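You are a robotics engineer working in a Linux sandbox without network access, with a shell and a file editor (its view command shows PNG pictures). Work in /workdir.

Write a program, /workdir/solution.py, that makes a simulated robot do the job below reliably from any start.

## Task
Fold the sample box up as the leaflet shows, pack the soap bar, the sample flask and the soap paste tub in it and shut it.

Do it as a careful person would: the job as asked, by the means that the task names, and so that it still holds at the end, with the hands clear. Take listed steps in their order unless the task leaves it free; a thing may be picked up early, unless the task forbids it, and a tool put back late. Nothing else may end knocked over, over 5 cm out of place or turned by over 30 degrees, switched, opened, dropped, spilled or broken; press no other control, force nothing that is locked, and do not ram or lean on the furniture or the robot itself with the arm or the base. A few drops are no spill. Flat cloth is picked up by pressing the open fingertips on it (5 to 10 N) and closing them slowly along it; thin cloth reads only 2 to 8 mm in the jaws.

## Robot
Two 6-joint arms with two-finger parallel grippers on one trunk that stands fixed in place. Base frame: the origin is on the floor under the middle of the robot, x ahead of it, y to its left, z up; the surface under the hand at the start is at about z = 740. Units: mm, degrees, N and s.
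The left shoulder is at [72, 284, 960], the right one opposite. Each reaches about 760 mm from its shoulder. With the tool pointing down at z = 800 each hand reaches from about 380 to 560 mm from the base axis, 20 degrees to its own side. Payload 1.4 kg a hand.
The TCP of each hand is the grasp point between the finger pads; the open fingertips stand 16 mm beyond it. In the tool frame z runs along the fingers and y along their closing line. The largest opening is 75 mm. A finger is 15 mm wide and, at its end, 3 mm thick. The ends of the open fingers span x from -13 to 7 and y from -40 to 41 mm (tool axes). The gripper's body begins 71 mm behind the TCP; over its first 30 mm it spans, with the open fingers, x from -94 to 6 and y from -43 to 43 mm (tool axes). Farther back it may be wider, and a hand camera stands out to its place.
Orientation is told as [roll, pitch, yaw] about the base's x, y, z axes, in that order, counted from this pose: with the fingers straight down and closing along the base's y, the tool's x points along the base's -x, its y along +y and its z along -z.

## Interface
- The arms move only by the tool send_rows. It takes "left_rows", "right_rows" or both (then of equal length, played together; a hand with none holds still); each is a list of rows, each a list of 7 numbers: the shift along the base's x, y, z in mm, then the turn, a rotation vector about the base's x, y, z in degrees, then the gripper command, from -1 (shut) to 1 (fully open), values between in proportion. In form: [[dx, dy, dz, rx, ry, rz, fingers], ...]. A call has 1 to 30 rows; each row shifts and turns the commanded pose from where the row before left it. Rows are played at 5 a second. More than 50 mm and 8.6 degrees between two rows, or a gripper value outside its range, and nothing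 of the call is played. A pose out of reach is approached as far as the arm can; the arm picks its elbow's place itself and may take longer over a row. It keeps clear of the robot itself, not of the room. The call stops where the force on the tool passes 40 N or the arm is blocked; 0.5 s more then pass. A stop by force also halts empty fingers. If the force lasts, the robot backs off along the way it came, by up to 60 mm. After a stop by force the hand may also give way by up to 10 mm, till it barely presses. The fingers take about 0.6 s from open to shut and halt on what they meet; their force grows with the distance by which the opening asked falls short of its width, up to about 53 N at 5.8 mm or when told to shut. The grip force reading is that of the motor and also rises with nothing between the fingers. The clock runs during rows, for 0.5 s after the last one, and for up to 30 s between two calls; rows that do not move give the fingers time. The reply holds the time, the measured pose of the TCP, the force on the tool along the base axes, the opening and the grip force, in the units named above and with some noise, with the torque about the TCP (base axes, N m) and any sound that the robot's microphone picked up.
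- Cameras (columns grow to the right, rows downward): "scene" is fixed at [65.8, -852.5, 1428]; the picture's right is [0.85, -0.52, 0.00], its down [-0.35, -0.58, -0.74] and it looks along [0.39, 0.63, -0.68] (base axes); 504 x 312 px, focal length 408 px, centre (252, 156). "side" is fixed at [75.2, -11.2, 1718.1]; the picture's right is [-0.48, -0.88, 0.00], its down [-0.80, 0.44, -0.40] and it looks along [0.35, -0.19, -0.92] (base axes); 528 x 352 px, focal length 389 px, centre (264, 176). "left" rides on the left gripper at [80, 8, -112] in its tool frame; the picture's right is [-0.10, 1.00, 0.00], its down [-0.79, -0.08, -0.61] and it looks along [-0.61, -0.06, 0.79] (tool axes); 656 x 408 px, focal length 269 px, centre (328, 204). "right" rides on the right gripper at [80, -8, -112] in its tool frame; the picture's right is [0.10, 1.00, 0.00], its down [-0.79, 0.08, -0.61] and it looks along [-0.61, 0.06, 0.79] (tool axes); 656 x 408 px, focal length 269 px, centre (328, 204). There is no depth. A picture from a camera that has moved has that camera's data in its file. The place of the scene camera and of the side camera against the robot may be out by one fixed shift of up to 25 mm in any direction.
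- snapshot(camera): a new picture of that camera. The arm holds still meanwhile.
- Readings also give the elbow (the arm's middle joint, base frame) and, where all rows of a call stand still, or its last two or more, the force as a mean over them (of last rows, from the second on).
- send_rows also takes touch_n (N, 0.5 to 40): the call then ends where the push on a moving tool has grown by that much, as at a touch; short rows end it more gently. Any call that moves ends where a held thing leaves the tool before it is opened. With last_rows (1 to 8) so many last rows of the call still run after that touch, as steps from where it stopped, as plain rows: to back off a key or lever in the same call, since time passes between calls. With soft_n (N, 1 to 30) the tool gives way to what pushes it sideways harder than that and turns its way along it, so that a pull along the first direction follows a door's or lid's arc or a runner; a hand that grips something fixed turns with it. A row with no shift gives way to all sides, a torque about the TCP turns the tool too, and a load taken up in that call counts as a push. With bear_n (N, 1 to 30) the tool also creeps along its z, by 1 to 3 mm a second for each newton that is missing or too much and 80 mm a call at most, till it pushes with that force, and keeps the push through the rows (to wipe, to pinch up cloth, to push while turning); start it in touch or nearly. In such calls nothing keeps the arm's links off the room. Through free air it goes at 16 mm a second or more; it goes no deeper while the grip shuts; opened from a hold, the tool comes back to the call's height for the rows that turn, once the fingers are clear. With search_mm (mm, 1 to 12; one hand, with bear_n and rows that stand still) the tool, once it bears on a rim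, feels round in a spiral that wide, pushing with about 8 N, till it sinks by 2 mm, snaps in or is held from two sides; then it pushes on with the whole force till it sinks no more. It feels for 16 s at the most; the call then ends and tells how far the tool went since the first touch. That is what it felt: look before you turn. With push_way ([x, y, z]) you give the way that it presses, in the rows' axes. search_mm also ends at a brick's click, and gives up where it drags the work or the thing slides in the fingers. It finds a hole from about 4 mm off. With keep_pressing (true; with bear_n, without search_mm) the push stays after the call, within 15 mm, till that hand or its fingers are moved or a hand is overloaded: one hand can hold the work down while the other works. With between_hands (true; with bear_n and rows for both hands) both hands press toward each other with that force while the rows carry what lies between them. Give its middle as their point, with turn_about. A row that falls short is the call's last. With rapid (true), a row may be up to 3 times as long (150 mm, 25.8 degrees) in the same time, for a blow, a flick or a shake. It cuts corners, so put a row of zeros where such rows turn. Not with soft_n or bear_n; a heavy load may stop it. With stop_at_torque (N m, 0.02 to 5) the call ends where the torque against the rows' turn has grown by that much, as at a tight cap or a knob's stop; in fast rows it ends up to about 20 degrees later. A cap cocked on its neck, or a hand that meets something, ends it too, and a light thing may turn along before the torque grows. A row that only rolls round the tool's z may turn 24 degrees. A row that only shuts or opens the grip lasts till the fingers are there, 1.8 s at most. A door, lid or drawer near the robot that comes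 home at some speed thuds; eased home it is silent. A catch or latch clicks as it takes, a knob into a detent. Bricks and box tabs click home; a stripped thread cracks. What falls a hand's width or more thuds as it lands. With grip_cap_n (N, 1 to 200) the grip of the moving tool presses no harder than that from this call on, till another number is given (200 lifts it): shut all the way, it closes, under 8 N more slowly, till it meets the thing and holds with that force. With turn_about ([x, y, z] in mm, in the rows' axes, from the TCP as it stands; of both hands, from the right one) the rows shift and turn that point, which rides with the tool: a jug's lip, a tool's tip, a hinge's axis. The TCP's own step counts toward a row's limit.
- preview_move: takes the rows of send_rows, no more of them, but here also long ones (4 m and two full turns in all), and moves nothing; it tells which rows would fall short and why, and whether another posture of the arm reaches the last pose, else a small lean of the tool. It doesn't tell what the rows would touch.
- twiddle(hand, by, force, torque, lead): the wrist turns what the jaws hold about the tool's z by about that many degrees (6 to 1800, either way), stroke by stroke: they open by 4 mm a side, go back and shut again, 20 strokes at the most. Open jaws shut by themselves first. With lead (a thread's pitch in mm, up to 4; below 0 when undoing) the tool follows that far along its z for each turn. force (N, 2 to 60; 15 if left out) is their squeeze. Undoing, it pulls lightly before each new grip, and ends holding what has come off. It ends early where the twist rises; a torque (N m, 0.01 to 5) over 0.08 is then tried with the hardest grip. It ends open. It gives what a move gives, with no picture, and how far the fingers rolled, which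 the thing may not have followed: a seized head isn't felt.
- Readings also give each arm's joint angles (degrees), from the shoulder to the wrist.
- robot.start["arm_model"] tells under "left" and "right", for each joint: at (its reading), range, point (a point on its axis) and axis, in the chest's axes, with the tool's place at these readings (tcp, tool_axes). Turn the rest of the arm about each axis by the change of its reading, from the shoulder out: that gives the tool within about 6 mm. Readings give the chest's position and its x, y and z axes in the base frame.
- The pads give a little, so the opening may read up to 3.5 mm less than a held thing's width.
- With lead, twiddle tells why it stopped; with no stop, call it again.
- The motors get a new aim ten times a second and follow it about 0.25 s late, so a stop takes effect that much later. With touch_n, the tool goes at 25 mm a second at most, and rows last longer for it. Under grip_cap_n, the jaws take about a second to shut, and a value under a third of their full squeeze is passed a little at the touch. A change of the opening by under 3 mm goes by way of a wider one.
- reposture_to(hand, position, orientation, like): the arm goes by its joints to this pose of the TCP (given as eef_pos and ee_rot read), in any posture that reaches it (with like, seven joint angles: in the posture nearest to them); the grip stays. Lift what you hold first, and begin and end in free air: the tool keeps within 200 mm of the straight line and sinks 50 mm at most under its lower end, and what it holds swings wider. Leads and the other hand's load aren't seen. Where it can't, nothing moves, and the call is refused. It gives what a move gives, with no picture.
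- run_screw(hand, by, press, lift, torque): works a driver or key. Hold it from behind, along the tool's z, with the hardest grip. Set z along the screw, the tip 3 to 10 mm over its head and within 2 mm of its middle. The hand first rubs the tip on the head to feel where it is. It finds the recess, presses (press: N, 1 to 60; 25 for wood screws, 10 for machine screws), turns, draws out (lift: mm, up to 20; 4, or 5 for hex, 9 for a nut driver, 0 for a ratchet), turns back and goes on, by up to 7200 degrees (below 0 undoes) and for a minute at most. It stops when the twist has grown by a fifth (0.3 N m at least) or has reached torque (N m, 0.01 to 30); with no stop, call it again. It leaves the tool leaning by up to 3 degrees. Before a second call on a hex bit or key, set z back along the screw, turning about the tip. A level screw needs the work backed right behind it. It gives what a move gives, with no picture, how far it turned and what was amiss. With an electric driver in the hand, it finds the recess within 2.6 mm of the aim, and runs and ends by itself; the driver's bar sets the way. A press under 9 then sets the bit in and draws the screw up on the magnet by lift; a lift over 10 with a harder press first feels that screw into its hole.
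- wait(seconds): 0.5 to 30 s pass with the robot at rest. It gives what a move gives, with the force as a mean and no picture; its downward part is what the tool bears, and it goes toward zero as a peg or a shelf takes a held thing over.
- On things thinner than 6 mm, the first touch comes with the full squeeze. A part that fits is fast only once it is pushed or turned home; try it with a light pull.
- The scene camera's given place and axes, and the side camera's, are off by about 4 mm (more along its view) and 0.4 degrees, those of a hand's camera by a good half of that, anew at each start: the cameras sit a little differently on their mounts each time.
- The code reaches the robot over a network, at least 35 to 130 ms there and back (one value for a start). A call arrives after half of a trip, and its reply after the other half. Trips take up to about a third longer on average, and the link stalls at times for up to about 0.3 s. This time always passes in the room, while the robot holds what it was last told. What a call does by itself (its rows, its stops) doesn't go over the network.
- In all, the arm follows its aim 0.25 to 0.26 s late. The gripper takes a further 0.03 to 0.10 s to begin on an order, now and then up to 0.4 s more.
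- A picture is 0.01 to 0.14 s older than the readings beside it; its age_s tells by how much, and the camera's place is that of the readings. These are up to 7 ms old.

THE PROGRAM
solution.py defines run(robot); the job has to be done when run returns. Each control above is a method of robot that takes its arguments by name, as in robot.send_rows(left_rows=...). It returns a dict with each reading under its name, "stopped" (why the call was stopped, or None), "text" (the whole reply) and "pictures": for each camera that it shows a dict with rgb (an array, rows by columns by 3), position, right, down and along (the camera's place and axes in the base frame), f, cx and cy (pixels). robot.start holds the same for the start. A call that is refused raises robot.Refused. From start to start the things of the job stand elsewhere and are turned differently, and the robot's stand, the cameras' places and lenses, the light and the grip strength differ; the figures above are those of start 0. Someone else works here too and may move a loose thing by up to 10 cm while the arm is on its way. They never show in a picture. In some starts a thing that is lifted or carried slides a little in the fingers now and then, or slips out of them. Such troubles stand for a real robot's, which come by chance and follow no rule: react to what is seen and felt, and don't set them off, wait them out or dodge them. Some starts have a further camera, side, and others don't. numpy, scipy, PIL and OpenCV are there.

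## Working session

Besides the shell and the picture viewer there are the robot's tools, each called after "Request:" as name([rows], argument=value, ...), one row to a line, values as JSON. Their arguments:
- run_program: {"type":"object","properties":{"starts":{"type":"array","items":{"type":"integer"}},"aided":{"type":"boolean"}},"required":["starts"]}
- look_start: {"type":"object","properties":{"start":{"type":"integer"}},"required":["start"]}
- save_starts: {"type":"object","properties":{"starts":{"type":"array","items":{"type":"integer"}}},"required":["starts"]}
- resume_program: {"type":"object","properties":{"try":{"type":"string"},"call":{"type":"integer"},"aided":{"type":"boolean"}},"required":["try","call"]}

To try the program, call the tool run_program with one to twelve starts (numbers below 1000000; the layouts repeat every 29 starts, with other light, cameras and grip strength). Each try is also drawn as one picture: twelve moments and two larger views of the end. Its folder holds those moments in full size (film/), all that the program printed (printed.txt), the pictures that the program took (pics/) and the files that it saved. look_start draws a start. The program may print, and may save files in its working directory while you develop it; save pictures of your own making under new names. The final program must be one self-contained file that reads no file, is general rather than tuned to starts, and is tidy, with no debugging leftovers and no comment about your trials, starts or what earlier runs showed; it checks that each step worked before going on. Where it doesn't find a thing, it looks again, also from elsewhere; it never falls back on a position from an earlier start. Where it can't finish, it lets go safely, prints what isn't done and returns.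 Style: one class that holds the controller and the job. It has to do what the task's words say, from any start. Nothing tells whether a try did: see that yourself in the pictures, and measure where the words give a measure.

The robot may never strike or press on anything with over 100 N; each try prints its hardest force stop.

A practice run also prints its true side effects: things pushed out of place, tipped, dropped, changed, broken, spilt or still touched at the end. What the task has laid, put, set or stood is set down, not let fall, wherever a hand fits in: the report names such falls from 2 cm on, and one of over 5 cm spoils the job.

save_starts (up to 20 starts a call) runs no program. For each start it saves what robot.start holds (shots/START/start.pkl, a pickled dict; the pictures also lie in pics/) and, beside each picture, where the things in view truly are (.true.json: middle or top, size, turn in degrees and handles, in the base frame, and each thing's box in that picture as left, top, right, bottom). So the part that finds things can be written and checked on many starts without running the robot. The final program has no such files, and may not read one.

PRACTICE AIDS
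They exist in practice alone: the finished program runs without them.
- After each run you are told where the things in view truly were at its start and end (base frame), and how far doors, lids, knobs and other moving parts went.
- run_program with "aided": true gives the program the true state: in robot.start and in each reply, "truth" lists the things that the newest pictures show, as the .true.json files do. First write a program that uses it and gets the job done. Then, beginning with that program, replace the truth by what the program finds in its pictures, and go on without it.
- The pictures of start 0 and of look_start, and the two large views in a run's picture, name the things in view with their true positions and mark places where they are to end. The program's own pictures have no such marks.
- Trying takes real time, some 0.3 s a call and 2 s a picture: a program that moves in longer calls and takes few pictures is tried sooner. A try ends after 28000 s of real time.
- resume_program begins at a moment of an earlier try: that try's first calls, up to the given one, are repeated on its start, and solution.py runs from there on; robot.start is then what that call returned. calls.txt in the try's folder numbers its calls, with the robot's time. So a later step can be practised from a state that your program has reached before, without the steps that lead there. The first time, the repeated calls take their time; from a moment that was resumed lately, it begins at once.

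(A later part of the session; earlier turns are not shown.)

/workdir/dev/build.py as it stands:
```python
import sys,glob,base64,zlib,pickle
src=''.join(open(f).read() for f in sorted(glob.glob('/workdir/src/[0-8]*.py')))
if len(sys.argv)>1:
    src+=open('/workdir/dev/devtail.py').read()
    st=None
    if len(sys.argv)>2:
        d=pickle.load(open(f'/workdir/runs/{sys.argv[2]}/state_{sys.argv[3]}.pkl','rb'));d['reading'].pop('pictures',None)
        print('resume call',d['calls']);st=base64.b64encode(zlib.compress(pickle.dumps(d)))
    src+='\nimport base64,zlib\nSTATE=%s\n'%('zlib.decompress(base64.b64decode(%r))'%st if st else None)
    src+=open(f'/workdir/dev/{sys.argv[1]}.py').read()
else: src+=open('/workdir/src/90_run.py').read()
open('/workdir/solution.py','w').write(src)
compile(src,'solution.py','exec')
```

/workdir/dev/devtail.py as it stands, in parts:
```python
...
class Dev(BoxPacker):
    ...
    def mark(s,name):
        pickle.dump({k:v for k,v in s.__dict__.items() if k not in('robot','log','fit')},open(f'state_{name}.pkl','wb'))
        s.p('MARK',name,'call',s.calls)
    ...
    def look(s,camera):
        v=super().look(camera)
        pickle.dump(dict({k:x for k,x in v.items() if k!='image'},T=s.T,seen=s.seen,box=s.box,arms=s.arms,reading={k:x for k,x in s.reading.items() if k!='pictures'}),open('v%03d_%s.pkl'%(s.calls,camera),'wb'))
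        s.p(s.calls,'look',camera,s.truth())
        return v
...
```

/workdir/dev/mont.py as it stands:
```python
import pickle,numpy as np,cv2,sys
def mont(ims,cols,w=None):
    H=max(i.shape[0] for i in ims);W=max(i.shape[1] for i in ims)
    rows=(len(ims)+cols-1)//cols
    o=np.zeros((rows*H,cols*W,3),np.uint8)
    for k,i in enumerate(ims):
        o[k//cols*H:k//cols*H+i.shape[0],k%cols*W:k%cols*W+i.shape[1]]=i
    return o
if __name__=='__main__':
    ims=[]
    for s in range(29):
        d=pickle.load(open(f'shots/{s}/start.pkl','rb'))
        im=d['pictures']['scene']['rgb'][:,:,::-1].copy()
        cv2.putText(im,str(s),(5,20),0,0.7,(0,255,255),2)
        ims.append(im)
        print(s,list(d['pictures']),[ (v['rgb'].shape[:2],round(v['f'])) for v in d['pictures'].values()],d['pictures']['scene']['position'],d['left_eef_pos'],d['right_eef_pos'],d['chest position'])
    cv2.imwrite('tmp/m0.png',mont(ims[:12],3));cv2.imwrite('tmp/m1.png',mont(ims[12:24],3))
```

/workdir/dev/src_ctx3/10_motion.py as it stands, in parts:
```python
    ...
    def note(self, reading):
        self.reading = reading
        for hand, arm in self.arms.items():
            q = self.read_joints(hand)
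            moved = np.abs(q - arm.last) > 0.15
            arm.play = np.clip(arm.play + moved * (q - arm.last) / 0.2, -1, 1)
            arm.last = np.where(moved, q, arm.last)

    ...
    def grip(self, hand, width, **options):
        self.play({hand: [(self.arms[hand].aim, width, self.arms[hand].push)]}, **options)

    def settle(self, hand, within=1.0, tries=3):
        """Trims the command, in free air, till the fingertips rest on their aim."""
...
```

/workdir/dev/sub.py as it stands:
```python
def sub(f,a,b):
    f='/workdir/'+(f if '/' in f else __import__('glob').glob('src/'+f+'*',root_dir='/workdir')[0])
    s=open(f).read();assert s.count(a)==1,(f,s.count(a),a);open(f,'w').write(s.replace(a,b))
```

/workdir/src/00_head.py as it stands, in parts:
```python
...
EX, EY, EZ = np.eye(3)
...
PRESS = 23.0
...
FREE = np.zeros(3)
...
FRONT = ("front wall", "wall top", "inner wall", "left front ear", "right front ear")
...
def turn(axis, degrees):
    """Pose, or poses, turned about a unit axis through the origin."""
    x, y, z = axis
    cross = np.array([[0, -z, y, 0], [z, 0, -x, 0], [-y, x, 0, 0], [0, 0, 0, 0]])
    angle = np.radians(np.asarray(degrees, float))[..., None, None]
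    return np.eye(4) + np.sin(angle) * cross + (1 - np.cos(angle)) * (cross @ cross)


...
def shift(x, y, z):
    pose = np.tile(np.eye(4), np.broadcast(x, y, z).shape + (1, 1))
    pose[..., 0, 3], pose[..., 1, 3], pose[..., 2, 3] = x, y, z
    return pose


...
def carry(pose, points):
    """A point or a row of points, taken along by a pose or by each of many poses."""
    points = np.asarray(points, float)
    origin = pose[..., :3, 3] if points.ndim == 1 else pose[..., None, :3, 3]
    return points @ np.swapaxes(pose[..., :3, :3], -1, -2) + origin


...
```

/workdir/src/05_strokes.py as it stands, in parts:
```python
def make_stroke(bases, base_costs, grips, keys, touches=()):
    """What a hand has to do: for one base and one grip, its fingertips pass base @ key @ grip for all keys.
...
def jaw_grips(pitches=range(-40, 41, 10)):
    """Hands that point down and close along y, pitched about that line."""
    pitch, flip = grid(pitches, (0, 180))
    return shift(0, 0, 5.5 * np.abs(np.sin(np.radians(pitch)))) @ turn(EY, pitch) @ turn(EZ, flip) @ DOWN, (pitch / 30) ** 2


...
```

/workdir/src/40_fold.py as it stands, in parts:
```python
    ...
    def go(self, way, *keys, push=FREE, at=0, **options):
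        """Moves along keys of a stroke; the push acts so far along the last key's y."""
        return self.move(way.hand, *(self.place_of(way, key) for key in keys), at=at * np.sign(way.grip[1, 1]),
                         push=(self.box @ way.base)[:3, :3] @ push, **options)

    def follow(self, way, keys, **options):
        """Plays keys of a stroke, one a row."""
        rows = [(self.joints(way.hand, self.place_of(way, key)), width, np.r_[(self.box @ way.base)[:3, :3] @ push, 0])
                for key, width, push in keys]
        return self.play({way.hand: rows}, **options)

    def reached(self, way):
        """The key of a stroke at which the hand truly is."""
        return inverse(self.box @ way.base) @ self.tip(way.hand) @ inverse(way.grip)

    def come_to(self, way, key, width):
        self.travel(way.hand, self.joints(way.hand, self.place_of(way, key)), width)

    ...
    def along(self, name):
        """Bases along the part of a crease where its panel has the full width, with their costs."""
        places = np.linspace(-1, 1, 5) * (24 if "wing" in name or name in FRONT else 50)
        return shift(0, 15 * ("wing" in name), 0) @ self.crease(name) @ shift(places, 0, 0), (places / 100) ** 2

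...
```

```bash
cd /workdir; cp src/45_front.py dev/front_face.txt; cat > src/45_front.py <<'EOF'
    @staticmethod
    def raise_key(angle, width=66):
        """A key with the outer pad pushing the front wall to an angle."""
        _, y, z = carry(turn(EX, angle), (0, 56, 0))
        pose = shift(0, y + 2, max(3, z - 9)) @ turn(EX, np.interp(angle, (55, 88), (0, -12))) @ shift(0, -width / 2, 0)
        return pose, width, -np.interp(angle, (18, 35, 90), (0, 4, 3.5)) * EY

    @staticmethod
    def roll_key(height):
        """A key with the jaws across the inner wall, whose edge they draw down with them."""
        width = np.interp(height, (5, 15, 25, 39, 47), (24, 36, 43, 48, 48))
        pose = shift(0, 3, height) @ turn(EX, np.interp(height, (35, 47), (0, -12))) @ shift(0, -width / 2, 0)
        return pose, 0, (0, np.interp(height, (3, 46), (0, -3)), -np.interp(height, (40, 47), (12, 0)))

    def roll_stroke(self):
        keys = [(shift(0, 33, 70), 66, FREE), self.raise_key(18), self.raise_key(88), (shift(0, -3.4, 3), 26, -PRESS * EZ)]
        return make_stroke(*self.along("front wall"), jaw_grips(range(-30, 31, 10)), keys, FRONT)

    def roll_front(self, way):
        self.come_to(way, shift(0, 33, 70), 66)
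        self.go(way, shift(0, 30, 5), speed=40)
        self.settle(way.hand, 2)
        for chunk in np.array_split(np.arange(16, 89, 3), 3):
            self.follow(way, [self.raise_key(angle) for angle in chunk])
        self.follow(way, [self.raise_key(88, 52)] * 2)
        self.grip(way.hand, 0, grip_cap_n=13)
        self.look(way.hand)
        self.mark("across")
        for chunk in np.array_split(np.arange(47, 4, -1.5), 7):
            self.follow(way, [self.roll_key(height) for height in chunk])
        self.look(way.hand)
        self.go(way, shift(0, -3.4, 6), push=-5 * EZ, speed=10, grip_cap_n=30)
        self.grip(way.hand, 0, grip_cap_n=200)
        self.look(way.hand)
        self.mark("rolled")
        self.go(way, shift(0, -3.4, 4), push=-28 * EZ, speed=10)
        self.note(self.robot.wait(seconds=10))
        self.go(way, self.reached(way))
        self.grip(way.hand, 14)
        self.grip(way.hand, 22)
        self.grip(way.hand, 30)
        self.look(way.hand)

EOF
python3 dev/build.py h3 055_start18 raised; python3 dev/dry.py 18
```

```text
resume call 236
dry ok 2s
```

Request:
resume_program(try="055_start18", call=236, aided=true)

```text
start 18: the program ran to its end; ended at 703 s after 37 calls; force stops 0; side effects: sample box is still touched; sample box front is still touched; sample box roll is still touched; sample box inner is still touched; sample box back is still touched; picture: runs/057_start18/film.png
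truly, at the start (base frame, mm): sample box middle [424.0, 93.0, 741.0], turned 34.0 degrees; soap bar middle [553.0, -139.0, 751.0], turned -49.0 degrees; sample box inside top [423.0, 94.0, 743.0], turned 34.0 degrees; sample flask middle [683.0, -185.0, 750.0], turned 19.0 degrees; soap paste tub middle [652.0, -53.0, 750.0], turned 60.0 degrees; sample box left back ear middle [269.0, 117.0, 741.0], turned to 0.0 degrees (shut 90.0, open 0.0); sample box back wall middle [365.0, 181.0, 741.0], turned to -0.0 degrees (shut 90.0, open 0.0); sample box left side middle [328.0, 29.0, 741.0], turned to 0.0 degrees (shut 90.0, open 0.0); sample box left lid wing middle [220.0, 209.0, 741.0], turned to 0.0 degrees (shut 90.0, open 0.0); sample box left front ear middle [388.0, -61.0, 741.0], turned to -0.0 degrees (shut 90.0, open 0.0); sample box lid middle [309.0, 265.0, 741.0], turned to 0.0 degrees (shut 90.0, open 0.0); sample box front wall middle [483.0, 5.0, 741.0], turned to -0.0 degrees (shut 90.0, open 0.0); sample box right back ear middle [462.0, 245.0, 741.0], turned to 0.0 degrees (shut 90.0, open 0.0); sample box right side middle [521.0, 157.0, 741.0], turned to 0.0 degrees (shut 90.0, open 0.0); sample box wall top middle [499.0, -19.0, 741.0], turned to -0.0 degrees (shut 90.0, open 0.0); sample box right lid wing middle [396.0, 327.0, 741.0], turned to 0.0 degrees (shut 90.0, open 0.0)
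truly, at the end (base frame, mm): sample box middle [383.0, 62.0, 742.0], turned 28.0 degrees; soap bar middle [553.0, -139.0, 751.0], turned -49.0 degrees; sample box inside top [383.0, 64.0, 743.0], turned 28.0 degrees; sample flask middle [683.0, -185.0, 750.0], turned 19.0 degrees; soap paste tub middle [652.0, -53.0, 750.0], turned 60.0 degrees; sample box front wall middle [423.0, -13.0, 766.0], turned to 80.7 degrees (shut 90.0, open 0.0); sample box left back ear middle [283.0, 107.0, 769.0], turned to 74.2 degrees (shut 90.0, open 0.0); sample box inner wall middle [415.0, 3.0, 792.0], turned to 110.9 degrees (shut 90.0, open 0.0); sample box wall top middle [425.0, -17.0, 793.0], turned to -1.5 degrees (shut 90.0, open 0.0); sample box back wall middle [334.0, 156.0, 741.0], turned to 0.0 degrees (shut 90.0, open 0.0); sample box left front ear middle [363.0, -38.0, 769.0], turned to 88.0 degrees (shut 90.0, open 0.0); sample box right front ear middle [478.0, 23.0, 769.0], turned to 88.0 degrees (shut 90.0, open 0.0); sample box left side middle [300.0, 18.0, 766.0], turned to 83.4 degrees (shut 90.0, open 0.0); sample box lid middle [287.0, 246.0, 742.0], turned to 0.0 degrees (shut 90.0, open 0.0); sample box right back ear middle [403.0, 171.0, 769.0], turned to 72.1 degrees (shut 90.0, open 0.0); sample box left lid wing middle [192.0, 199.0, 742.0], turned to 0.4 degrees (shut 90.0, open 0.0)
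truly, parts that move: sample box left back ear turns from 90 (shut) to 0 (open) degrees: 0 at the start, 0 to 74.3 on the way, 74.2 at the end; sample box back wall turns from 90 (shut) to 0 (open) degrees: -0 at the start, -0.5 to 2.7 on the way, 0 at the end; sample box left side turns from 90 (shut) to 0 (open) degrees: 0 at the start, 0 to 83.9 on the way, 83.4 at the end; sample box left lid wing turns from 90 (shut) to 0 (open) degrees: 0 at the start, 0 to 0.4 on the way, 0.4 at the end; sample box left front ear turns from 90 (shut) to 0 (open) degrees: -0 at the start, -0 to 96.8 on the way, 88 at the end; sample box lid turns from 90 (shut) to 0 (open) degrees: 0 at the start, 0 to 0.1 on the way, 0 at the end; sample box front wall turns from 90 (shut) to 0 (open) degrees: -0 at the start, -0.1 to 88.5 on the way, 80.7 at the end; sample box right back ear turns from 90 (shut) to 0 (open) degrees: 0 at the start, 0 to 72.3 on the way, 72.1 at the end
```

```bash
cd /workdir; dev/k
```

```text
243 652.3 L aim[-55 105 3] e[2.6 -1.1 -1.7] F[0 -1 18] w0.0 g38 box(383 62 741 y28 t0)
247 662.4 R aim[-12 -93 28] e[-2. 3.9 -2.6] F[0 -4 -2] w66.6 g1 box(383 62 742 y28 t1) fw=39
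248 664.6 R aim[-12 -75 45] e[-1.4 -3.5 -1.2] F[1 -4 -1] w66.6 g2 Lfe=77 Ls=77 Rfe=77 box(383 62 745 y28 t3) bw=3 fw=52
249 666.9 R aim[-12 -53 55] e[-1.6 -0.8 -0.2] F[7 -1 0] w66.6 g2 Lfe=86 Ls=76 Rfe=86 box(383 62 744 y28 t2) bw=2 fw=78
250 668.0 R aim[-12 -60 54] e[-1.6 3.8 -0.7] F[4 -2 -1] w51.8 g1 Lfe=88 Rfe=88 box(383 62 743 y28 t1) fw=85 iw=81
251 669.0 R aim[-12 -60 54] e[-1.5 1.1 -0.7] F[4 -2 0] w48.9 g10 fw=83 iw=88 wt=-3
MARK across call 252
253 670.7 R aim[-12 -61 45] e[-1.6 1. -0.3] F[-6 -4 11] w48.1 g8 Lfe=92 Rfe=92 box(383 62 741 y28 t0) fw=85 iw=90
254 672.1 R aim[-12 -61 36] e[-1.5 3.8 3.3] F[-7 -4 12] w47.9 g14 Lfe=97 Ls=77 Rfe=97 fw=89
255 673.5 R aim[-12 -62 30] e[-1.3 3.4 8.3] F[0 -1 18] w47.9 g15 Lfe=96 Ls=78 Rfe=96 fw=88 iw=92
256 675.0 R aim[-12 -64 24] e[-1. 1.9 13.7] F[3 2 22] w47.8 g14 Lfe=93 Rfe=93 fw=86 iw=94
257 stop in row 4 (right hand): the held thing left the tool; t w0.0 g38 w43.2 g14 Lfe=88 Ls=83 Rfe=88 fw=82 iw=105 wt=3
261 681.0 R aim[-12 -69 12] e[-2.6 3.4 -11.3] F[4 3 11] w43.1 g13 box(383 62 741 y28 t0) iw=106
264 683.8 R aim[-12 -78 7] e[-2.4 11.1 -6.] F[7 5 2] w42.6 g26 fw=81 iw=107
265 685.1 R aim[-12 -78 7] e[-2.3 11.2 -5.9] F[8 4 2] w42.4 g55 iw=109
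MARK rolled call 266
267 687.0 R aim[-12 -78 5] e[-3.3 11.9 -7.7] F[0 4 25] w42.0 g53 iw=110
269 699.6 R aim[-15 -66 -3] e[0.2 2.1 2.2] F[-2 -2 8] w42.0 g52 iw=111
MARK front call 273
```

```bash
cd /workdir; dev/l across | head -22; echo; dev/l raised 055 | sed -n 18,30p; sed -n 1,3p runs/057_start18/calls.txt | cut -c1-300; grep -n "^25[6-9]" runs/057_start18/calls.txt | cut -c1-300; cat runs/057_start18/printed.txt | head
```

```text
/workdir/runs/057_start18
253 670.7 R aim[-12 -61 45] e[-1.6 1. -0.3] F[-6 -4 11] w48.1 g8 Lfe=92 Rfe=92 box(383 62 741 y28 t0) bw=0 fw=85 iw=90 wt=-1
254 672.1 R aim[-12 -61 36] e[-1.5 3.8 3.3] F[-7 -4 12] w47.9 g14 Lfe=97 Ls=77 Rfe=97 fw=89
255 673.5 R aim[-12 -62 30] e[-1.3 3.4 8.3] F[0 -1 18] w47.9 g15 Lfe=96 Ls=78 Rfe=96 fw=88 iw=92 wt=-0
256 675.0 R aim[-12 -64 24] e[-1. 1.9 13.7] F[3 2 22] w47.8 g14 Lfe=93 Rfe=93 fw=86 iw=94
257 stop in row 4 (right hand): the held thing left the tool; t w0.0 g38 w43.2 g14 Lfe=88 Ls=83 Rfe=88 fw=82 iw=105 wt=3
260 679.6 L aim[-54 102 3] e[1.4 1.6 -2.4] F[-1 -1 18] w0.0 g39 box(383 62 742 y28 t0)
260 679.6 R aim[-15 -65 4] e[0. 0. 0.] F[-1 1 1] w43.1 g13 
261 681.0 R aim[-12 -69 12] e[-2.6 3.4 -11.3] F[4 3 11] w43.1 g13 box(383 62 741 y28 t0) iw=106
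262 682.4 R aim[-12 -72 6] e[-2.9 6.6 -6.5] F[-4 1 12] w42.7 g13 
263 look right 
264 683.8 R aim[-12 -78 7] e[-2.4 11.1 -6.] F[7 5 2] w42.6 g26 fw=81 iw=107 wt=1
265 685.1 R aim[-12 -78 7] e[-2.3 11.2 -5.9] F[8 4 2] w42.4 g55 iw=109 wt=-1
266 look right 
MARK rolled call 266
267 687.0 R aim[-12 -78 5] e[-3.3 11.9 -7.7] F[0 4 25] w42.0 g53 iw=110
269 699.6 R aim[-15 -66 -3] e[0.2 2.1 2.2] F[-2 -2 8] w42.0 g52 iw=111
270 701.3 R aim[-15 -66 -3] e[0.6 0.7 2.8] F[-1 -1 1] w42.0 g53 
271 702.1 R aim[-15 -66 -3] e[0.6 0.7 2.8] F[-1 0 1] w42.0 g52 box(383 62 742 y28 t0)
272 702.9 R aim[-15 -66 -3] e[0.6 0.7 2.8] F[-2 -1 0] w42.0 g53 
273 look right 
MARK front call 273

251 669.1 R aim[12 -61 48] e[-1.2 4. -1.3] F[7 1 -1] w50.0 g1 Ls=77 Rfe=88 Rs=76 box(383 63 742 y28 t0) bw=0 iw=79 wt=0
252 670.1 R aim[12 -61 48] e[-0.9 4. -0.5] F[9 0 1] w47.1 g6 Lfe=89 Rfe=89 box(383 63 742 y28 t1) bw=1 fw=87 iw=78
253 671.7 R aim[12 -61 42] e[-1.5 4.2 -3.3] F[1 0 11] w47.8 g12 Rs=77 box(383 63 741 y28 t0) bw=0 iw=84 wt=1
254 673.3 R aim[12 -62 35] e[-0.8 3.8 -2.9] F[0 -1 11] w47.4 g10 Ls=78 Rs=78 fw=88 iw=90 wt=-0
255 674.9 R aim[12 -62 27] e[-0.6 3.5 0.1] F[-1 -1 12] w47.4 g9 iw=94
256 676.5 R aim[12 -65 20] e[-0.6 5.1 1.8] F[0 1 13] w47.0 g6 Ls=79 Rs=79 iw=99 wt=0
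257 stop in row 5 (right hand): the held thing left the tool; t w0.0 g38 w43.4 g9 Lfe=90 Ls=83 Rfe=90 Rs=83 fw=89 iw=113 wt=5
260 682.0 L aim[-55 102 3] e[0.6 0.5 -2.3] F[-2 2 20] w0.0 g38 box(383 63 742 y28 t0) iw=114
260 682.0 R aim[9 -59 4] e[0. 0. 0.] F[0 -1 0] w43.1 g8 
261 683.6 R aim[12 -72 5] e[-3.7 10. -3.1] F[4 4 14] w43.0 g7 box(383 63 741 y28 t0)
262 look right 
263 685.1 R aim[12 -78 6] e[-3.6 15.3 -4.7] F[6 5 2] w42.3 g27 Lfe=89 Rfe=89 iw=115 wt=4
264 686.5 R aim[12 -78 6] e[-3.6 15. -4.6] F[7 6 2] w41.6 g52 iw=118 wt=2
1 0.1 s snapshot
2 2.8 s send_rows
3 4.6 s send_rows
256:256 675.0 s send_rows
257:257 676.4 s send_rows
258:258 677.2 s reposture_to
259:259 678.0 s reposture_to
```

```bash
cd /workdir; cat dev/v.py dev/z.py; python3 dev/v.py - 250-999
```

```text
import sys,glob,pickle,cv2,os;sys.path.insert(0,'/workdir/dev')
from mont import mont
a=sys.argv[1:]
d=sorted(glob.glob('/workdir/runs/*'),key=os.path.getmtime)[-1] if not a or a[0]=='-' else glob.glob('/workdir/runs/'+a[0]+'*')[0]
fs=sorted(glob.glob(d+'/v*.pkl'))
if len(a)>1: fs=[f for f in fs if any((k in os.path.basename(f)) if not '-' in k else int(k.split('-')[0])<=int(os.path.basename(f)[1:].split('_')[0])<=int(k.split('-')[1]) for k in a[1:])]
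ims=[];import numpy;cv2.imwrite('/workdir/tmp/m.png',numpy.zeros((8,8),"uint8"))
for f in fs:
    im=pickle.load(open(f,'rb'))['rgb'][:,:,::-1].copy()
    if 'left' in f[-12:] or 'right' in f[-12:]: im=cv2.resize(im[::-1,::-1],(528,328),interpolation=cv2.INTER_AREA)
    cv2.putText(im,os.path.basename(f)[1:-4],(4,16),0,.55,(0,255,255),1);ims.append(im)
cv2.imwrite('/workdir/tmp/m.png',mont(ims,3 if len(ims)!=4 and len(ims)>2 else 2))
# zoomed crops: z.py run x0 y0 x1 y1 scale ids...   (coords in 180deg-rotated full-size picture)
import sys,glob,pickle,cv2,os;sys.path.insert(0,'/workdir/dev')
from mont import mont
a=sys.argv[1:]
d=sorted(glob.glob('/workdir/runs/*'),key=os.path.getmtime)[-1] if a[0]=='-' else glob.glob('/workdir/runs/'+a[0]+'*')[0]
x0,y0,x1,y1=map(int,a[1:5]);s=float(a[5]);ims=[]
for k in a[6:]:
  for f in glob.glob(d+'/v%03d_*.pkl'%int(k)):
    im=pickle.load(open(f,'rb'))['rgb'][:,:,::-1]
    if 'left' in f[-12:] or 'right' in f[-12:]: im=im[::-1,::-1]
    im=cv2.resize(im[y0:y1,x0:x1],None,fx=s,fy=s,interpolation=cv2.INTER_CUBIC)
    cv2.putText(im,os.path.basename(f)[1:-4],(4,16),0,.55,(0,255,255),1);ims.append(im)
cv2.imwrite('/workdir/tmp/m.png',mont(ims,min(len(ims),max(1,1500//ims[0].shape[1]))))
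```

View /workdir/tmp/m.png

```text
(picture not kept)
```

```bash
cd /workdir; cat > src/45_front.py <<'EOF'
    @staticmethod
    def raise_key(angle):
        """A key with the outer pad pushing the front wall to an angle."""
        _, y, z = carry(turn(EX, angle), (0, 56, 0))
        pose = shift(0, y + 2, max(3, z - 9)) @ turn(EX, np.interp(angle, (45, 88), (0, -28))) @ shift(0, -33, 0)
        return pose, 66, np.interp(angle, (18, 35, 90), (0, 5, 3.5)) * np.array([0, -1, -0.4])

    @staticmethod
    def roll_key(part):
        """A key with the outer fingertip behind the front wall and the other turning the inner wall down."""
        height, tilt, width, down = (np.interp(part, (0, 1, 2, 3), values) for values in
                                     ((47, 47, 45, 29), (28, 28, 0, 0), (66, 34, 34, 34), (1.5, 1.5, 4, 9)))
        return shift(0, 3, height) @ turn(EX, -tilt) @ shift(0, -width / 2, 0), width, (0, -3.5, -down)

    def roll_stroke(self):
        keys = [(shift(0, 33, 70), 66, FREE), self.raise_key(18), self.raise_key(88), (shift(0, -3.4, 15), 26, -PRESS * EZ)]
        return make_stroke(*self.along("front wall"), jaw_grips(range(-30, 31, 10)), keys, FRONT)

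    def roll_front(self, way):
        self.come_to(way, shift(0, 33, 70), 66)
        self.go(way, shift(0, 30, 5), speed=40)
        self.settle(way.hand, 2)
        for chunk in np.array_split(np.arange(16, 89, 3), 3):
            self.follow(way, [self.raise_key(angle) for angle in chunk])
        self.follow(way, [self.roll_key(part) for part in np.linspace(0, 1, 9)], grip_cap_n=12)
        self.look(way.hand)
        self.mark("across")
        for chunk in np.array_split(np.linspace(1, 3, 24), 4):
            self.follow(way, [self.roll_key(part) for part in chunk])
        self.look(way.hand)
        self.follow(way, [(shift(0, y, z), 0, (0, -2, -8)) for y, z in np.linspace((-12, 27), (-3.4, 20), 5)], grip_cap_n=25)
        self.grip(way.hand, 0)
        self.go(way, push=-3 * EZ)
        self.grip(way.hand, 0, grip_cap_n=200)
        self.look(way.hand)
        self.mark("rolled")
        self.go(way, push=-28 * EZ, speed=10)
        self.note(self.robot.wait(seconds=10))
        self.go(way, self.reached(way))
        self.grip(way.hand, 14)
        self.grip(way.hand, 22)
        self.grip(way.hand, 30)
        self.look(way.hand)

EOF
python3 dev/build.py h3 055_start18 raised; python3 dev/dry.py 18; grep -E "^=|way|!!" tmp/dry/log.txt
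```

```text
resume call 236
dry ok 1s
  way right cost 1.29 base [-12.  -81.5   1.4] z [ 0.  0. -1.] x [-1.  0.  0.]
  way left cost 1.28 base [-55.  105.    2.8] z [-0.3 -0.2 -0.9] x [-0.5 -0.8  0.3]
```

Request:
resume_program(try="055_start18", call=236, aided=true)

```text
start 18: the program ran to its end; ended at 700 s after 32 calls; force stops 0; side effects: sample box roll is still touched; sample box back is still touched; sample box inner is still touched; picture: runs/058_start18/film.png
truly, at the start (base frame, mm): sample box middle [424.0, 93.0, 741.0], turned 34.0 degrees; soap bar middle [553.0, -139.0, 751.0], turned -49.0 degrees; sample box inside top [423.0, 94.0, 743.0], turned 34.0 degrees; sample flask middle [683.0, -185.0, 750.0], turned 19.0 degrees; soap paste tub middle [652.0, -53.0, 750.0], turned 60.0 degrees; sample box left back ear middle [269.0, 117.0, 741.0], turned to 0.0 degrees (shut 90.0, open 0.0); sample box back wall middle [365.0, 181.0, 741.0], turned to -0.0 degrees (shut 90.0, open 0.0); sample box left side middle [328.0, 29.0, 741.0], turned to 0.0 degrees (shut 90.0, open 0.0); sample box left lid wing middle [220.0, 209.0, 741.0], turned to 0.0 degrees (shut 90.0, open 0.0); sample box left front ear middle [388.0, -61.0, 741.0], turned to -0.0 degrees (shut 90.0, open 0.0); sample box lid middle [309.0, 265.0, 741.0], turned to 0.0 degrees (shut 90.0, open 0.0); sample box front wall middle [483.0, 5.0, 741.0], turned to -0.0 degrees (shut 90.0, open 0.0); sample box right back ear middle [462.0, 245.0, 741.0], turned to 0.0 degrees (shut 90.0, open 0.0); sample box right side middle [521.0, 157.0, 741.0], turned to 0.0 degrees (shut 90.0, open 0.0); sample box wall top middle [499.0, -19.0, 741.0],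 turned to -0.0 degrees (shut 90.0, open 0.0); sample box right lid wing middle [396.0, 327.0, 741.0], turned to 0.0 degrees (shut 90.0, open 0.0)
truly, at the end (base frame, mm): sample box middle [383.0, 63.0, 741.0], turned 28.0 degrees; soap bar middle [553.0, -139.0, 751.0], turned -49.0 degrees; sample box inside top [383.0, 64.0, 743.0], turned 28.0 degrees; sample flask middle [683.0, -185.0, 750.0], turned 19.0 degrees; soap paste tub middle [652.0, -53.0, 750.0], turned 60.0 degrees; sample box front wall middle [426.0, -18.0, 764.0], turned to 67.2 degrees (shut 90.0, open 0.0); sample box left back ear middle [282.0, 106.0, 770.0], turned to 74.8 degrees (shut 90.0, open 0.0); sample box inner wall middle [420.0, -7.0, 797.0], turned to 102.7 degrees (shut 90.0, open 0.0); sample box wall top middle [431.0, -27.0, 790.0], turned to 1.5 degrees (shut 90.0, open 0.0); sample box back wall middle [334.0, 157.0, 741.0], turned to 0.0 degrees (shut 90.0, open 0.0); sample box left front ear middle [362.0, -40.0, 771.0], turned to 84.3 degrees (shut 90.0, open 0.0); sample box right front ear middle [480.0, 22.0, 771.0], turned to 84.3 degrees (shut 90.0, open 0.0); sample box lid middle [287.0, 246.0, 742.0], turned to 0.0 degrees (shut 90.0, open 0.0); sample box left side middle [299.0, 18.0, 766.0], turned to 80.4 degrees (shut 90.0, open 0.0); sample box right back ear middle [405.0, 172.0, 770.0], turned to 72.1 degrees (shut 90.0, open 0.0); sample box left lid wing middle [191.0, 199.0, 742.0], turned to 0.4 degrees (shut 90.0, open 0.0)
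truly, parts that move: sample box left back ear turns from 90 (shut) to 0 (open) degrees: 0 at the start, 0 to 77.6 on the way, 74.8 at the end; sample box back wall turns from 90 (shut) to 0 (open) degrees: -0 at the start, -0.1 to 12.5 on the way, 0 at the end; sample box left side turns from 90 (shut) to 0 (open) degrees: 0 at the start, 0 to 80.4 on the way, 80.4 at the end; sample box left lid wing turns from 90 (shut) to 0 (open) degrees: 0 at the start, 0 to 0.4 on the way, 0.4 at the end; sample box left front ear turns from 90 (shut) to 0 (open) degrees: -0 at the start, -0 to 90.7 on the way, 84.3 at the end; sample box lid turns from 90 (shut) to 0 (open) degrees: 0 at the start, 0 to 0.1 on the way, 0 at the end; sample box front wall turns from 90 (shut) to 0 (open) degrees: -0 at the start, -0 to 82.4 on the way, 67.2 at the end; sample box right back ear turns from 90 (shut) to 0 (open) degrees: 0 at the start, 0 to 72.1 on the way, 72.1 at the end
```

```bash
cd /workdir; dev/k
```

```text
243 652.2 L aim[-55 105 3] e[3.1 -0.7 -1.7] F[-1 -1 17] w0.0 g38 box(383 62 741 y28 t0)
247 662.3 R aim[-12 -93 28] e[-1. 3.9 -4.6] F[1 -4 -2] w67.0 g2 fw=39
248 664.6 R aim[-12 -76 50] e[-0.2 -3.9 -9.] F[7 -3 0] w66.9 g2 Lfe=76 Ls=78 Rfe=75 box(383 62 743 y28 t1) fw=47
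249 666.8 R aim[-12 -56 64] e[-0.8 -0.9 -5.8] F[6 -1 0] w66.5 g1 Lbe=76 Ls=76 box(383 63 755 y28 t10) bw=10 fw=50
250 669.2 R aim[-12 -69 56] e[0.4 7. -0.9] F[0 -1 2] w46.0 g12 Lbe=78 Lfe=74 Rfe=73 box(382 64 759 y28 t13) bw=13 fw=44 iw=85
MARK across call 251
252 671.1 R aim[-12 -68 52] e[0.3 6.7 -0.5] F[-3 -3 -2] w46.0 g10 Lbe=77 Lfe=78 Ls=75 Rfe=77 box(382 64 758 y28 t12) bw=12 fw=55 iw=86
253 673.0 R aim[-12 -68 47] e[0.2 7.3 -6.] F[-6 -4 1] w45.7 g11 Lbe=76 Lfe=83 Rfe=83 box(383 64 756 y28 t10) bw=10 fw=70 wt=2
254 675.0 R aim[-12 -67 39] e[0.8 5.7 -15.] F[-2 -4 3] w45.7 g10 Lbe=75 Lfe=86 Rfe=87 box(383 63 747 y28 t4) bw=4 fw=78
255 676.8 R aim[-12 -68 30] e[0.6 5.8 -19.1] F[-3 -4 6] w45.7 g11 Lfe=91 Rfe=94 box(383 63 741 y28 t0) fw=82
257 678.5 R aim[-12 -78 21] e[0.1 10.8 -12.] F[3 3 9] w45.3 g21 Lfe=87 Ls=76 Rfe=90 fw=79 iw=88
258 679.4 R aim[-12 -78 21] e[0.3 9.9 -12.2] F[5 1 10] w45.3 g21 Lfe=86 Rfe=88 fw=78 iw=89
259 680.9 R aim[-12 -78 21] e[0.1 7.3 -11.9] F[0 2 2] w45.4 g22 Rfe=86 fw=76 iw=91
260 682.2 R aim[-12 -78 21] e[0.1 6.7 -12.2] F[1 2 2] w45.0 g54 Lfe=85 Rfe=85 iw=92 wt=2
MARK rolled call 261
262 684.3 R aim[-12 -78 21] e[0.2 4.7 -15.8] F[-3 3 24] w45.0 g54 Ls=77 fw=73 iw=95
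264 697.0 R aim[-11 -80 3] e[-0.1 0.6 1.4] F[2 0 6] w45.0 g53 Lfe=84 Ls=80 Rfe=84 fw=67 iw=103
MARK front call 268
```

```bash
cd /workdir; python3 - <<'EOF'
exec(open('dev/sub.py').read())
s=open('src/45_front.py').read()
a=s.index('    @staticmethod');b=s.index('        self.look(way.hand)\n        self.follow(way, [(shift(0, y, z)')
s='''    @staticmethod
    def raise_key(angle):
        """A key with the outer pad pushing the front wall to an angle."""
        inward, down = (np.interp(angle, (18, 30, 45, 60, 88), forces) for forces in ((0, 5, 8.5, 7.5, 5), (0, 1, 2.5, 3, 3)))
        return shift(0, 56 * np.cos(np.radians(angle)) - 31, max(3, 56 * np.sin(np.radians(angle - 5)) - 10)), 66, (0, -inward, -down)

    @staticmethod
    def roll_key(part):
        """A key with the outer fingertip behind the front wall and the other turning the inner wall down."""
        height, tilt, width, down = (np.interp(part, range(5), values) for values in
                                     ((46, 46, 46, 45, 29), (0, 28, 28, 0, 0), (66, 66, 34, 34, 34), (3, 2, 2, 4, 9)))
        return shift(0, 4, height) @ turn(EX, -tilt) @ shift(0, -width / 2, 0), width, (0, -4, -down)

    def roll_stroke(self):
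        keys = [(shift(0, 33, 70), 66, FREE), self.raise_key(18), self.raise_key(60), self.roll_key(1), (shift(0, -3.4, 15), 26, -PRESS * EZ)]
        return make_stroke(*self.along("front wall"), jaw_grips(range(-30, 31, 10)), keys, FRONT)

    def roll_front(self, way):
        self.come_to(way, shift(0, 33, 70), 66)
        self.go(way, shift(0, 30, 5), speed=40)
        self.settle(way.hand, 2)
        for chunk in np.array_split(np.arange(16, 89, 3), 5):
            self.follow(way, [self.raise_key(angle) for angle in chunk])
        self.follow(way, [self.roll_key(part) for part in np.linspace(0, 1, 9)])
        self.follow(way, [self.roll_key(part) for part in np.linspace(1, 2, 9)], grip_cap_n=12)
        self.look(way.hand)
        self.mark("across")
        for chunk in np.array_split(np.linspace(2, 4, 24), 4):
            self.follow(way, [self.roll_key(part) for part in chunk])
'''+s[b:]
open('src/45_front.py','w').write(s)
EOF
python3 dev/build.py h3 055_start18 raised; python3 dev/dry.py 18; grep -E "^=|way|!!" tmp/dry/log.txt
```

```text
resume call 236
dry ok 1s
  way right cost 1.37 base [-12.  -81.5   1.4] z [ 0.  0. -1.] x [-1.  0.  0.]
  way left cost 1.28 base [-55.  105.    2.8] z [-0.3 -0.2 -0.9] x [-0.5 -0.8  0.3]
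```

Request:
resume_program(try="055_start18", call=236, aided=true)

```text
start 18: the program ran to its end; ended at 706 s after 39 calls; force stops 1, the hardest at 40 N; side effects: sample box front is still touched; sample box roll is still touched; sample box inner is still touched; sample box back is still touched; picture: runs/059_start18/film.png
truly, at the start (base frame, mm): sample box middle [424.0, 93.0, 741.0], turned 34.0 degrees; soap bar middle [553.0, -139.0, 751.0], turned -49.0 degrees; sample box inside top [423.0, 94.0, 743.0], turned 34.0 degrees; sample flask middle [683.0, -185.0, 750.0], turned 19.0 degrees; soap paste tub middle [652.0, -53.0, 750.0], turned 60.0 degrees; sample box left back ear middle [269.0, 117.0, 741.0], turned to 0.0 degrees (shut 90.0, open 0.0); sample box back wall middle [365.0, 181.0, 741.0], turned to -0.0 degrees (shut 90.0, open 0.0); sample box left side middle [328.0, 29.0, 741.0], turned to 0.0 degrees (shut 90.0, open 0.0); sample box left lid wing middle [220.0, 209.0, 741.0], turned to 0.0 degrees (shut 90.0, open 0.0); sample box left front ear middle [388.0, -61.0, 741.0], turned to -0.0 degrees (shut 90.0, open 0.0); sample box lid middle [309.0, 265.0, 741.0], turned to 0.0 degrees (shut 90.0, open 0.0); sample box front wall middle [483.0, 5.0, 741.0], turned to -0.0 degrees (shut 90.0, open 0.0); sample box right back ear middle [462.0, 245.0, 741.0], turned to 0.0 degrees (shut 90.0, open 0.0); sample box right side middle [521.0, 157.0, 741.0], turned to 0.0 degrees (shut 90.0, open 0.0); sample box wall top middle [499.0, -19.0, 741.0], turned to -0.0 degrees (shut 90.0, open 0.0); sample box right lid wing middle [396.0, 327.0, 741.0], turned to 0.0 degrees (shut 90.0, open 0.0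)
truly, at the end (base frame, mm): sample box middle [383.0, 62.0, 742.0], turned 28.0 degrees; soap bar middle [553.0, -139.0, 751.0], turned -49.0 degrees; sample box inside top [382.0, 64.0, 743.0], turned 28.0 degrees; sample flask middle [683.0, -185.0, 750.0], turned 19.0 degrees; soap paste tub middle [652.0, -53.0, 750.0], turned 60.0 degrees; sample box inner wall middle [415.0, 1.0, 787.0], turned to 124.0 degrees (shut 90.0, open 0.0); sample box front wall middle [423.0, -13.0, 766.0], turned to 80.1 degrees (shut 90.0, open 0.0); sample box left back ear middle [286.0, 108.0, 766.0], turned to 74.2 degrees (shut 90.0, open 0.0); sample box wall top middle [425.0, -18.0, 794.0], turned to -0.2 degrees (shut 90.0, open 0.0); sample box back wall middle [334.0, 156.0, 741.0], turned to 0.2 degrees (shut 90.0, open 0.0); sample box left front ear middle [365.0, -36.0, 766.0], turned to 89.1 degrees (shut 90.0, open 0.0); sample box right front ear middle [475.0, 22.0, 766.0], turned to 89.1 degrees (shut 90.0, open 0.0); sample box left side middle [302.0, 20.0, 766.0], turned to 90.5 degrees (shut 90.0, open 0.0); sample box lid middle [287.0, 246.0, 741.0], turned to 0.0 degrees (shut 90.0, open 0.0); sample box right back ear middle [400.0, 170.0, 766.0], turned to 72.1 degrees (shut 90.0, open 0.0); sample box left lid wing middle [192.0, 199.0, 742.0], turned to 0.4 degrees (shut 90.0, open 0.0)
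truly, parts that move: sample box left back ear turns from 90 (shut) to 0 (open) degrees: 0 at the start, 0 to 74.2 on the way, 74.2 at the end; sample box back wall turns from 90 (shut) to 0 (open) degrees: -0 at the start, -0.1 to 0.9 on the way, 0.2 at the end; sample box left side turns from 90 (shut) to 0 (open) degrees: 0 at the start, 0 to 90.6 on the way, 90.5 at the end; sample box left lid wing turns from 90 (shut) to 0 (open) degrees: 0 at the start, 0 to 0.4 on the way, 0.4 at the end; sample box left front ear turns from 90 (shut) to 0 (open) degrees: -0 at the start, -0 to 113.9 on the way, 89.1 at the end; sample box lid turns from 90 (shut) to 0 (open) degrees: 0 at the start, 0 to 0.1 on the way, 0 at the end; sample box front wall turns from 90 (shut) to 0 (open) degrees: -0 at the start, -0 to 92.4 on the way, 80.1 at the end; sample box right back ear turns from 90 (shut) to 0 (open) degrees: 0 at the start, 0 to 72.1 on the way, 72.1 at the end
```

```bash
cd /workdir; dev/k
```

```text
243 652.3 L aim[-55 105 3] e[2.8 -1.2 -1.7] F[-1 -1 17] w0.0 g38 box(383 62 741 y28 t0)
248 662.9 R aim[-12 -100 13] e[0.1 2.5 -2.1] F[1 -4 -1] w66.8 g2 fw=24
249 664.5 R aim[-12 -91 26] e[0.6 5. -1.4] F[0 -7 1] w66.8 g4 Rfe=73 fw=41
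250 666.1 R aim[-12 -80 36] e[0.6 4.4 -1.4] F[1 -6 2] w66.7 g3 Lfe=79 Ls=76 Rfe=78 fw=56
251 667.7 R aim[-12 -67 43] e[-0.8 16.2 -0.1] F[-8 -5 2] w66.8 g2 Lfe=88 Rfe=90 box(383 62 743 y28 t1) fw=85 iw=81
252 669.3 R aim[-12 -52 47] e[-0.1 6.7 -4.6] F[-8 -7 2] w66.9 g2 Lfe=94 Rfe=96 box(383 62 741 y28 t0) fw=90 iw=78
253 671.8 R aim[-12 -56 63] e[-0.9 0.7 -8.9] F[5 -3 0] w66.6 g2 Lfe=87 Rfe=87 box(383 62 742 y28 t0) fw=80
254 674.2 R aim[-12 -70 55] e[-0.6 2.3 -5.1] F[-3 -1 1] w49.3 g7 Lfe=84 Rfe=84 box(383 63 742 y28 t1) fw=71 iw=96
MARK across call 255
256 676.1 R aim[-12 -69 52] e[-1. 7.6 -4.9] F[-3 -3 -1] w48.9 g11 Lfe=99 Ls=77 Rfe=99 box(383 63 742 y28 t0) fw=82 iw=98 wt=-3
257 677.9 R aim[-12 -69 47] e[-0.8 14.8 -5.2] F[-7 -4 1] w49.3 g9 Lfe=114 Ls=82 Rfe=114 fw=92 wt=-2
258 679.8 R aim[-12 -69 39] e[-0.4 14.7 0.] F[6 -1 13] w48.3 g10 Rfe=115 box(383 63 741 y28 t0)
261 683.8 R aim[-12 -78 21] e[-0.3 18.2 11.9] F[-1 2 16] w47.4 g20 Lfe=109 Rfe=109 fw=89 iw=102
262 684.6 R aim[-12 -78 21] e[-0.2 17.7 11.8] F[-1 2 16] w47.1 g22 Lfe=108 Ls=83 Rfe=108 fw=88 iw=103 wt=-3
263 685.6 R aim[-12 -78 21] e[-0.5 16. 11.7] F[4 4 13] w47.1 g21 Lfe=106 Rfe=107 fw=87 iw=104
264 687.0 R aim[-12 -78 21] e[-0.5 15.2 11.7] F[4 4 13] w46.2 g53 Lfe=105 Rfe=105 fw=86 iw=108 wt=-5
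MARK rolled call 265
266 stop in row 7 (right hand): the force on the tool passed it w0.0 g38 w42.1 g54 Lfe=91 Ls=91 Rfe=91 box(383 62 741 y28 t0) fw=80 iw=124
269 692.4 L aim[-53 102 3] e[1.1 1.3 -2.7] F[-1 2 21] w0.0 g39 Lfe=89 Rfe=89 box(383 62 742 y28 t0)
MARK front call 275
```

```bash
cd /workdir; python3 - <<'EOF'
exec(open('dev/sub.py').read())
sub('45','((0, 5, 8.5, 7.5, 5), (0, 1, 2.5, 3, 3))','((0, 5, 8, 6.5, 5), (0, 1, 2.5, 2.5, 2))')
sub('45','max(3, 56 * np.sin(np.radians(angle - 5)) - 10)','max(6, 56 * np.sin(np.radians(angle - 4)) - 9)')
sub('45','''        height, tilt, width, down = (np.interp(part, range(5), values) for values in
                                     ((46, 46, 46, 45, 29), (0, 28, 28, 0, 0), (66, 66, 34, 34, 34), (3, 2, 2, 4, 9)))
        return shift(0, 4, height) @ turn(EX, -tilt) @ shift(0, -width / 2, 0), width, (0, -4, -down)''','''        height, tilt, width, inward, down = (np.interp(part, range(5), values) for values in (
            (46, 46, 46, 44, 29), (0, 35, 35, 0, 0), (66, 66, 34, 34, 34), (5, 7, 6, 3.5, 3.5), (2, 1, 1, 3, 8)))
        return shift(0, 2, height) @ turn(EX, -tilt) @ shift(0, -width / 2, 0), width, (0, -inward, -down)''')
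sub('45','shift(0, 30, 5)','shift(0, 30, 7)')
EOF
python3 dev/build.py h3 055_start18 raised; python3 dev/dry.py 18; grep -E "^=|way|!!" tmp/dry/log.txt
```

```text
resume call 236
dry ok 1s
  way right cost 1.32 base [-12.  -81.5   1.4] z [ 0.  0. -1.] x [-1.  0.  0.]
  way left cost 1.28 base [-55.  105.    2.8] z [-0.3 -0.2 -0.9] x [-0.5 -0.8  0.3]
```

Request:
resume_program(try="055_start18", call=236, aided=true)

```text
start 18: the program ran to its end; ended at 705 s after 38 calls; force stops 0; side effects: sample box inner is still touched; sample box back is still touched; picture: runs/060_start18/film.png
truly, at the start (base frame, mm): sample box middle [424.0, 93.0, 741.0], turned 34.0 degrees; soap bar middle [553.0, -139.0, 751.0], turned -49.0 degrees; sample box inside top [423.0, 94.0, 743.0], turned 34.0 degrees; sample flask middle [683.0, -185.0, 750.0], turned 19.0 degrees; soap paste tub middle [652.0, -53.0, 750.0], turned 60.0 degrees; sample box left back ear middle [269.0, 117.0, 741.0], turned to 0.0 degrees (shut 90.0, open 0.0); sample box back wall middle [365.0, 181.0, 741.0], turned to -0.0 degrees (shut 90.0, open 0.0); sample box left side middle [328.0, 29.0, 741.0], turned to 0.0 degrees (shut 90.0, open 0.0); sample box left lid wing middle [220.0, 209.0, 741.0], turned to 0.0 degrees (shut 90.0, open 0.0); sample box left front ear middle [388.0, -61.0, 741.0], turned to -0.0 degrees (shut 90.0, open 0.0); sample box lid middle [309.0, 265.0, 741.0], turned to 0.0 degrees (shut 90.0, open 0.0); sample box front wall middle [483.0, 5.0, 741.0], turned to -0.0 degrees (shut 90.0, open 0.0); sample box right back ear middle [462.0, 245.0, 741.0], turned to 0.0 degrees (shut 90.0, open 0.0); sample box right side middle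 [521.0, 157.0, 741.0], turned to 0.0 degrees (shut 90.0, open 0.0); sample box wall top middle [499.0, -19.0, 741.0], turned to -0.0 degrees (shut 90.0, open 0.0); sample box right lid wing middle [396.0, 327.0, 741.0], turned to 0.0 degrees (shut 90.0, open 0.0)
truly, at the end (base frame, mm): sample box middle [383.0, 63.0, 741.0], turned 28.0 degrees; soap bar middle [553.0, -139.0, 751.0], turned -49.0 degrees; sample box inside top [382.0, 65.0, 743.0], turned 28.0 degrees; sample flask middle [683.0, -185.0, 750.0], turned 19.0 degrees; soap paste tub middle [652.0, -53.0, 750.0], turned 60.0 degrees; sample box wall top middle [425.0, -15.0, 794.0], turned to 10.0 degrees (shut 90.0, open 0.0); sample box inner wall middle [414.0, 5.0, 787.0], turned to 113.0 degrees (shut 90.0, open 0.0); sample box left back ear middle [285.0, 108.0, 767.0], turned to 74.2 degrees (shut 90.0, open 0.0); sample box front wall middle [423.0, -12.0, 766.0], turned to 81.9 degrees (shut 90.0, open 0.0); sample box back wall middle [333.0, 157.0, 741.0], turned to 0.0 degrees (shut 90.0, open 0.0); sample box left front ear middle [364.0, -36.0, 767.0], turned to 88.8 degrees (shut 90.0, open 0.0); sample box right front ear middle [476.0, 23.0, 767.0], turned to 88.8 degrees (shut 90.0, open 0.0); sample box left side middle [301.0, 20.0, 766.0], turned to 87.5 degrees (shut 90.0, open 0.0); sample box lid middle [286.0, 246.0, 741.0], turned to 0.0 degrees (shut 90.0, open 0.0); sample box right back ear middle [401.0, 171.0, 767.0], turned to 72.1 degrees (shut 90.0, open 0.0); sample box left lid wing middle [191.0, 199.0, 742.0], turned to 0.4 degrees (shut 90.0, open 0.0)
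truly, parts that move: sample box left back ear turns from 90 (shut) to 0 (open) degrees: 0 at the start, 0 to 74.2 on the way, 74.2 at the end; sample box back wall turns from 90 (shut) to 0 (open) degrees: -0 at the start, -0.1 to 1.5 on the way, 0 at the end; sample box left side turns from 90 (shut) to 0 (open) degrees: 0 at the start, 0 to 87.8 on the way, 87.5 at the end; sample box left lid wing turns from 90 (shut) to 0 (open) degrees: 0 at the start, 0 to 0.4 on the way, 0.4 at the end; sample box left front ear turns from 90 (shut) to 0 (open) degrees: -0 at the start, -0 to 95.4 on the way, 88.8 at the end; sample box lid turns from 90 (shut) to 0 (open) degrees: 0 at the start, 0 to 0.1 on the way, 0 at the end; sample box front wall turns from 90 (shut) to 0 (open) degrees: -0 at the start, -0 to 91.6 on the way, 81.9 at the end; sample box right back ear turns from 90 (shut) to 0 (open) degrees: 0 at the start, 0 to 72.1 on the way, 72.1 at the end
```

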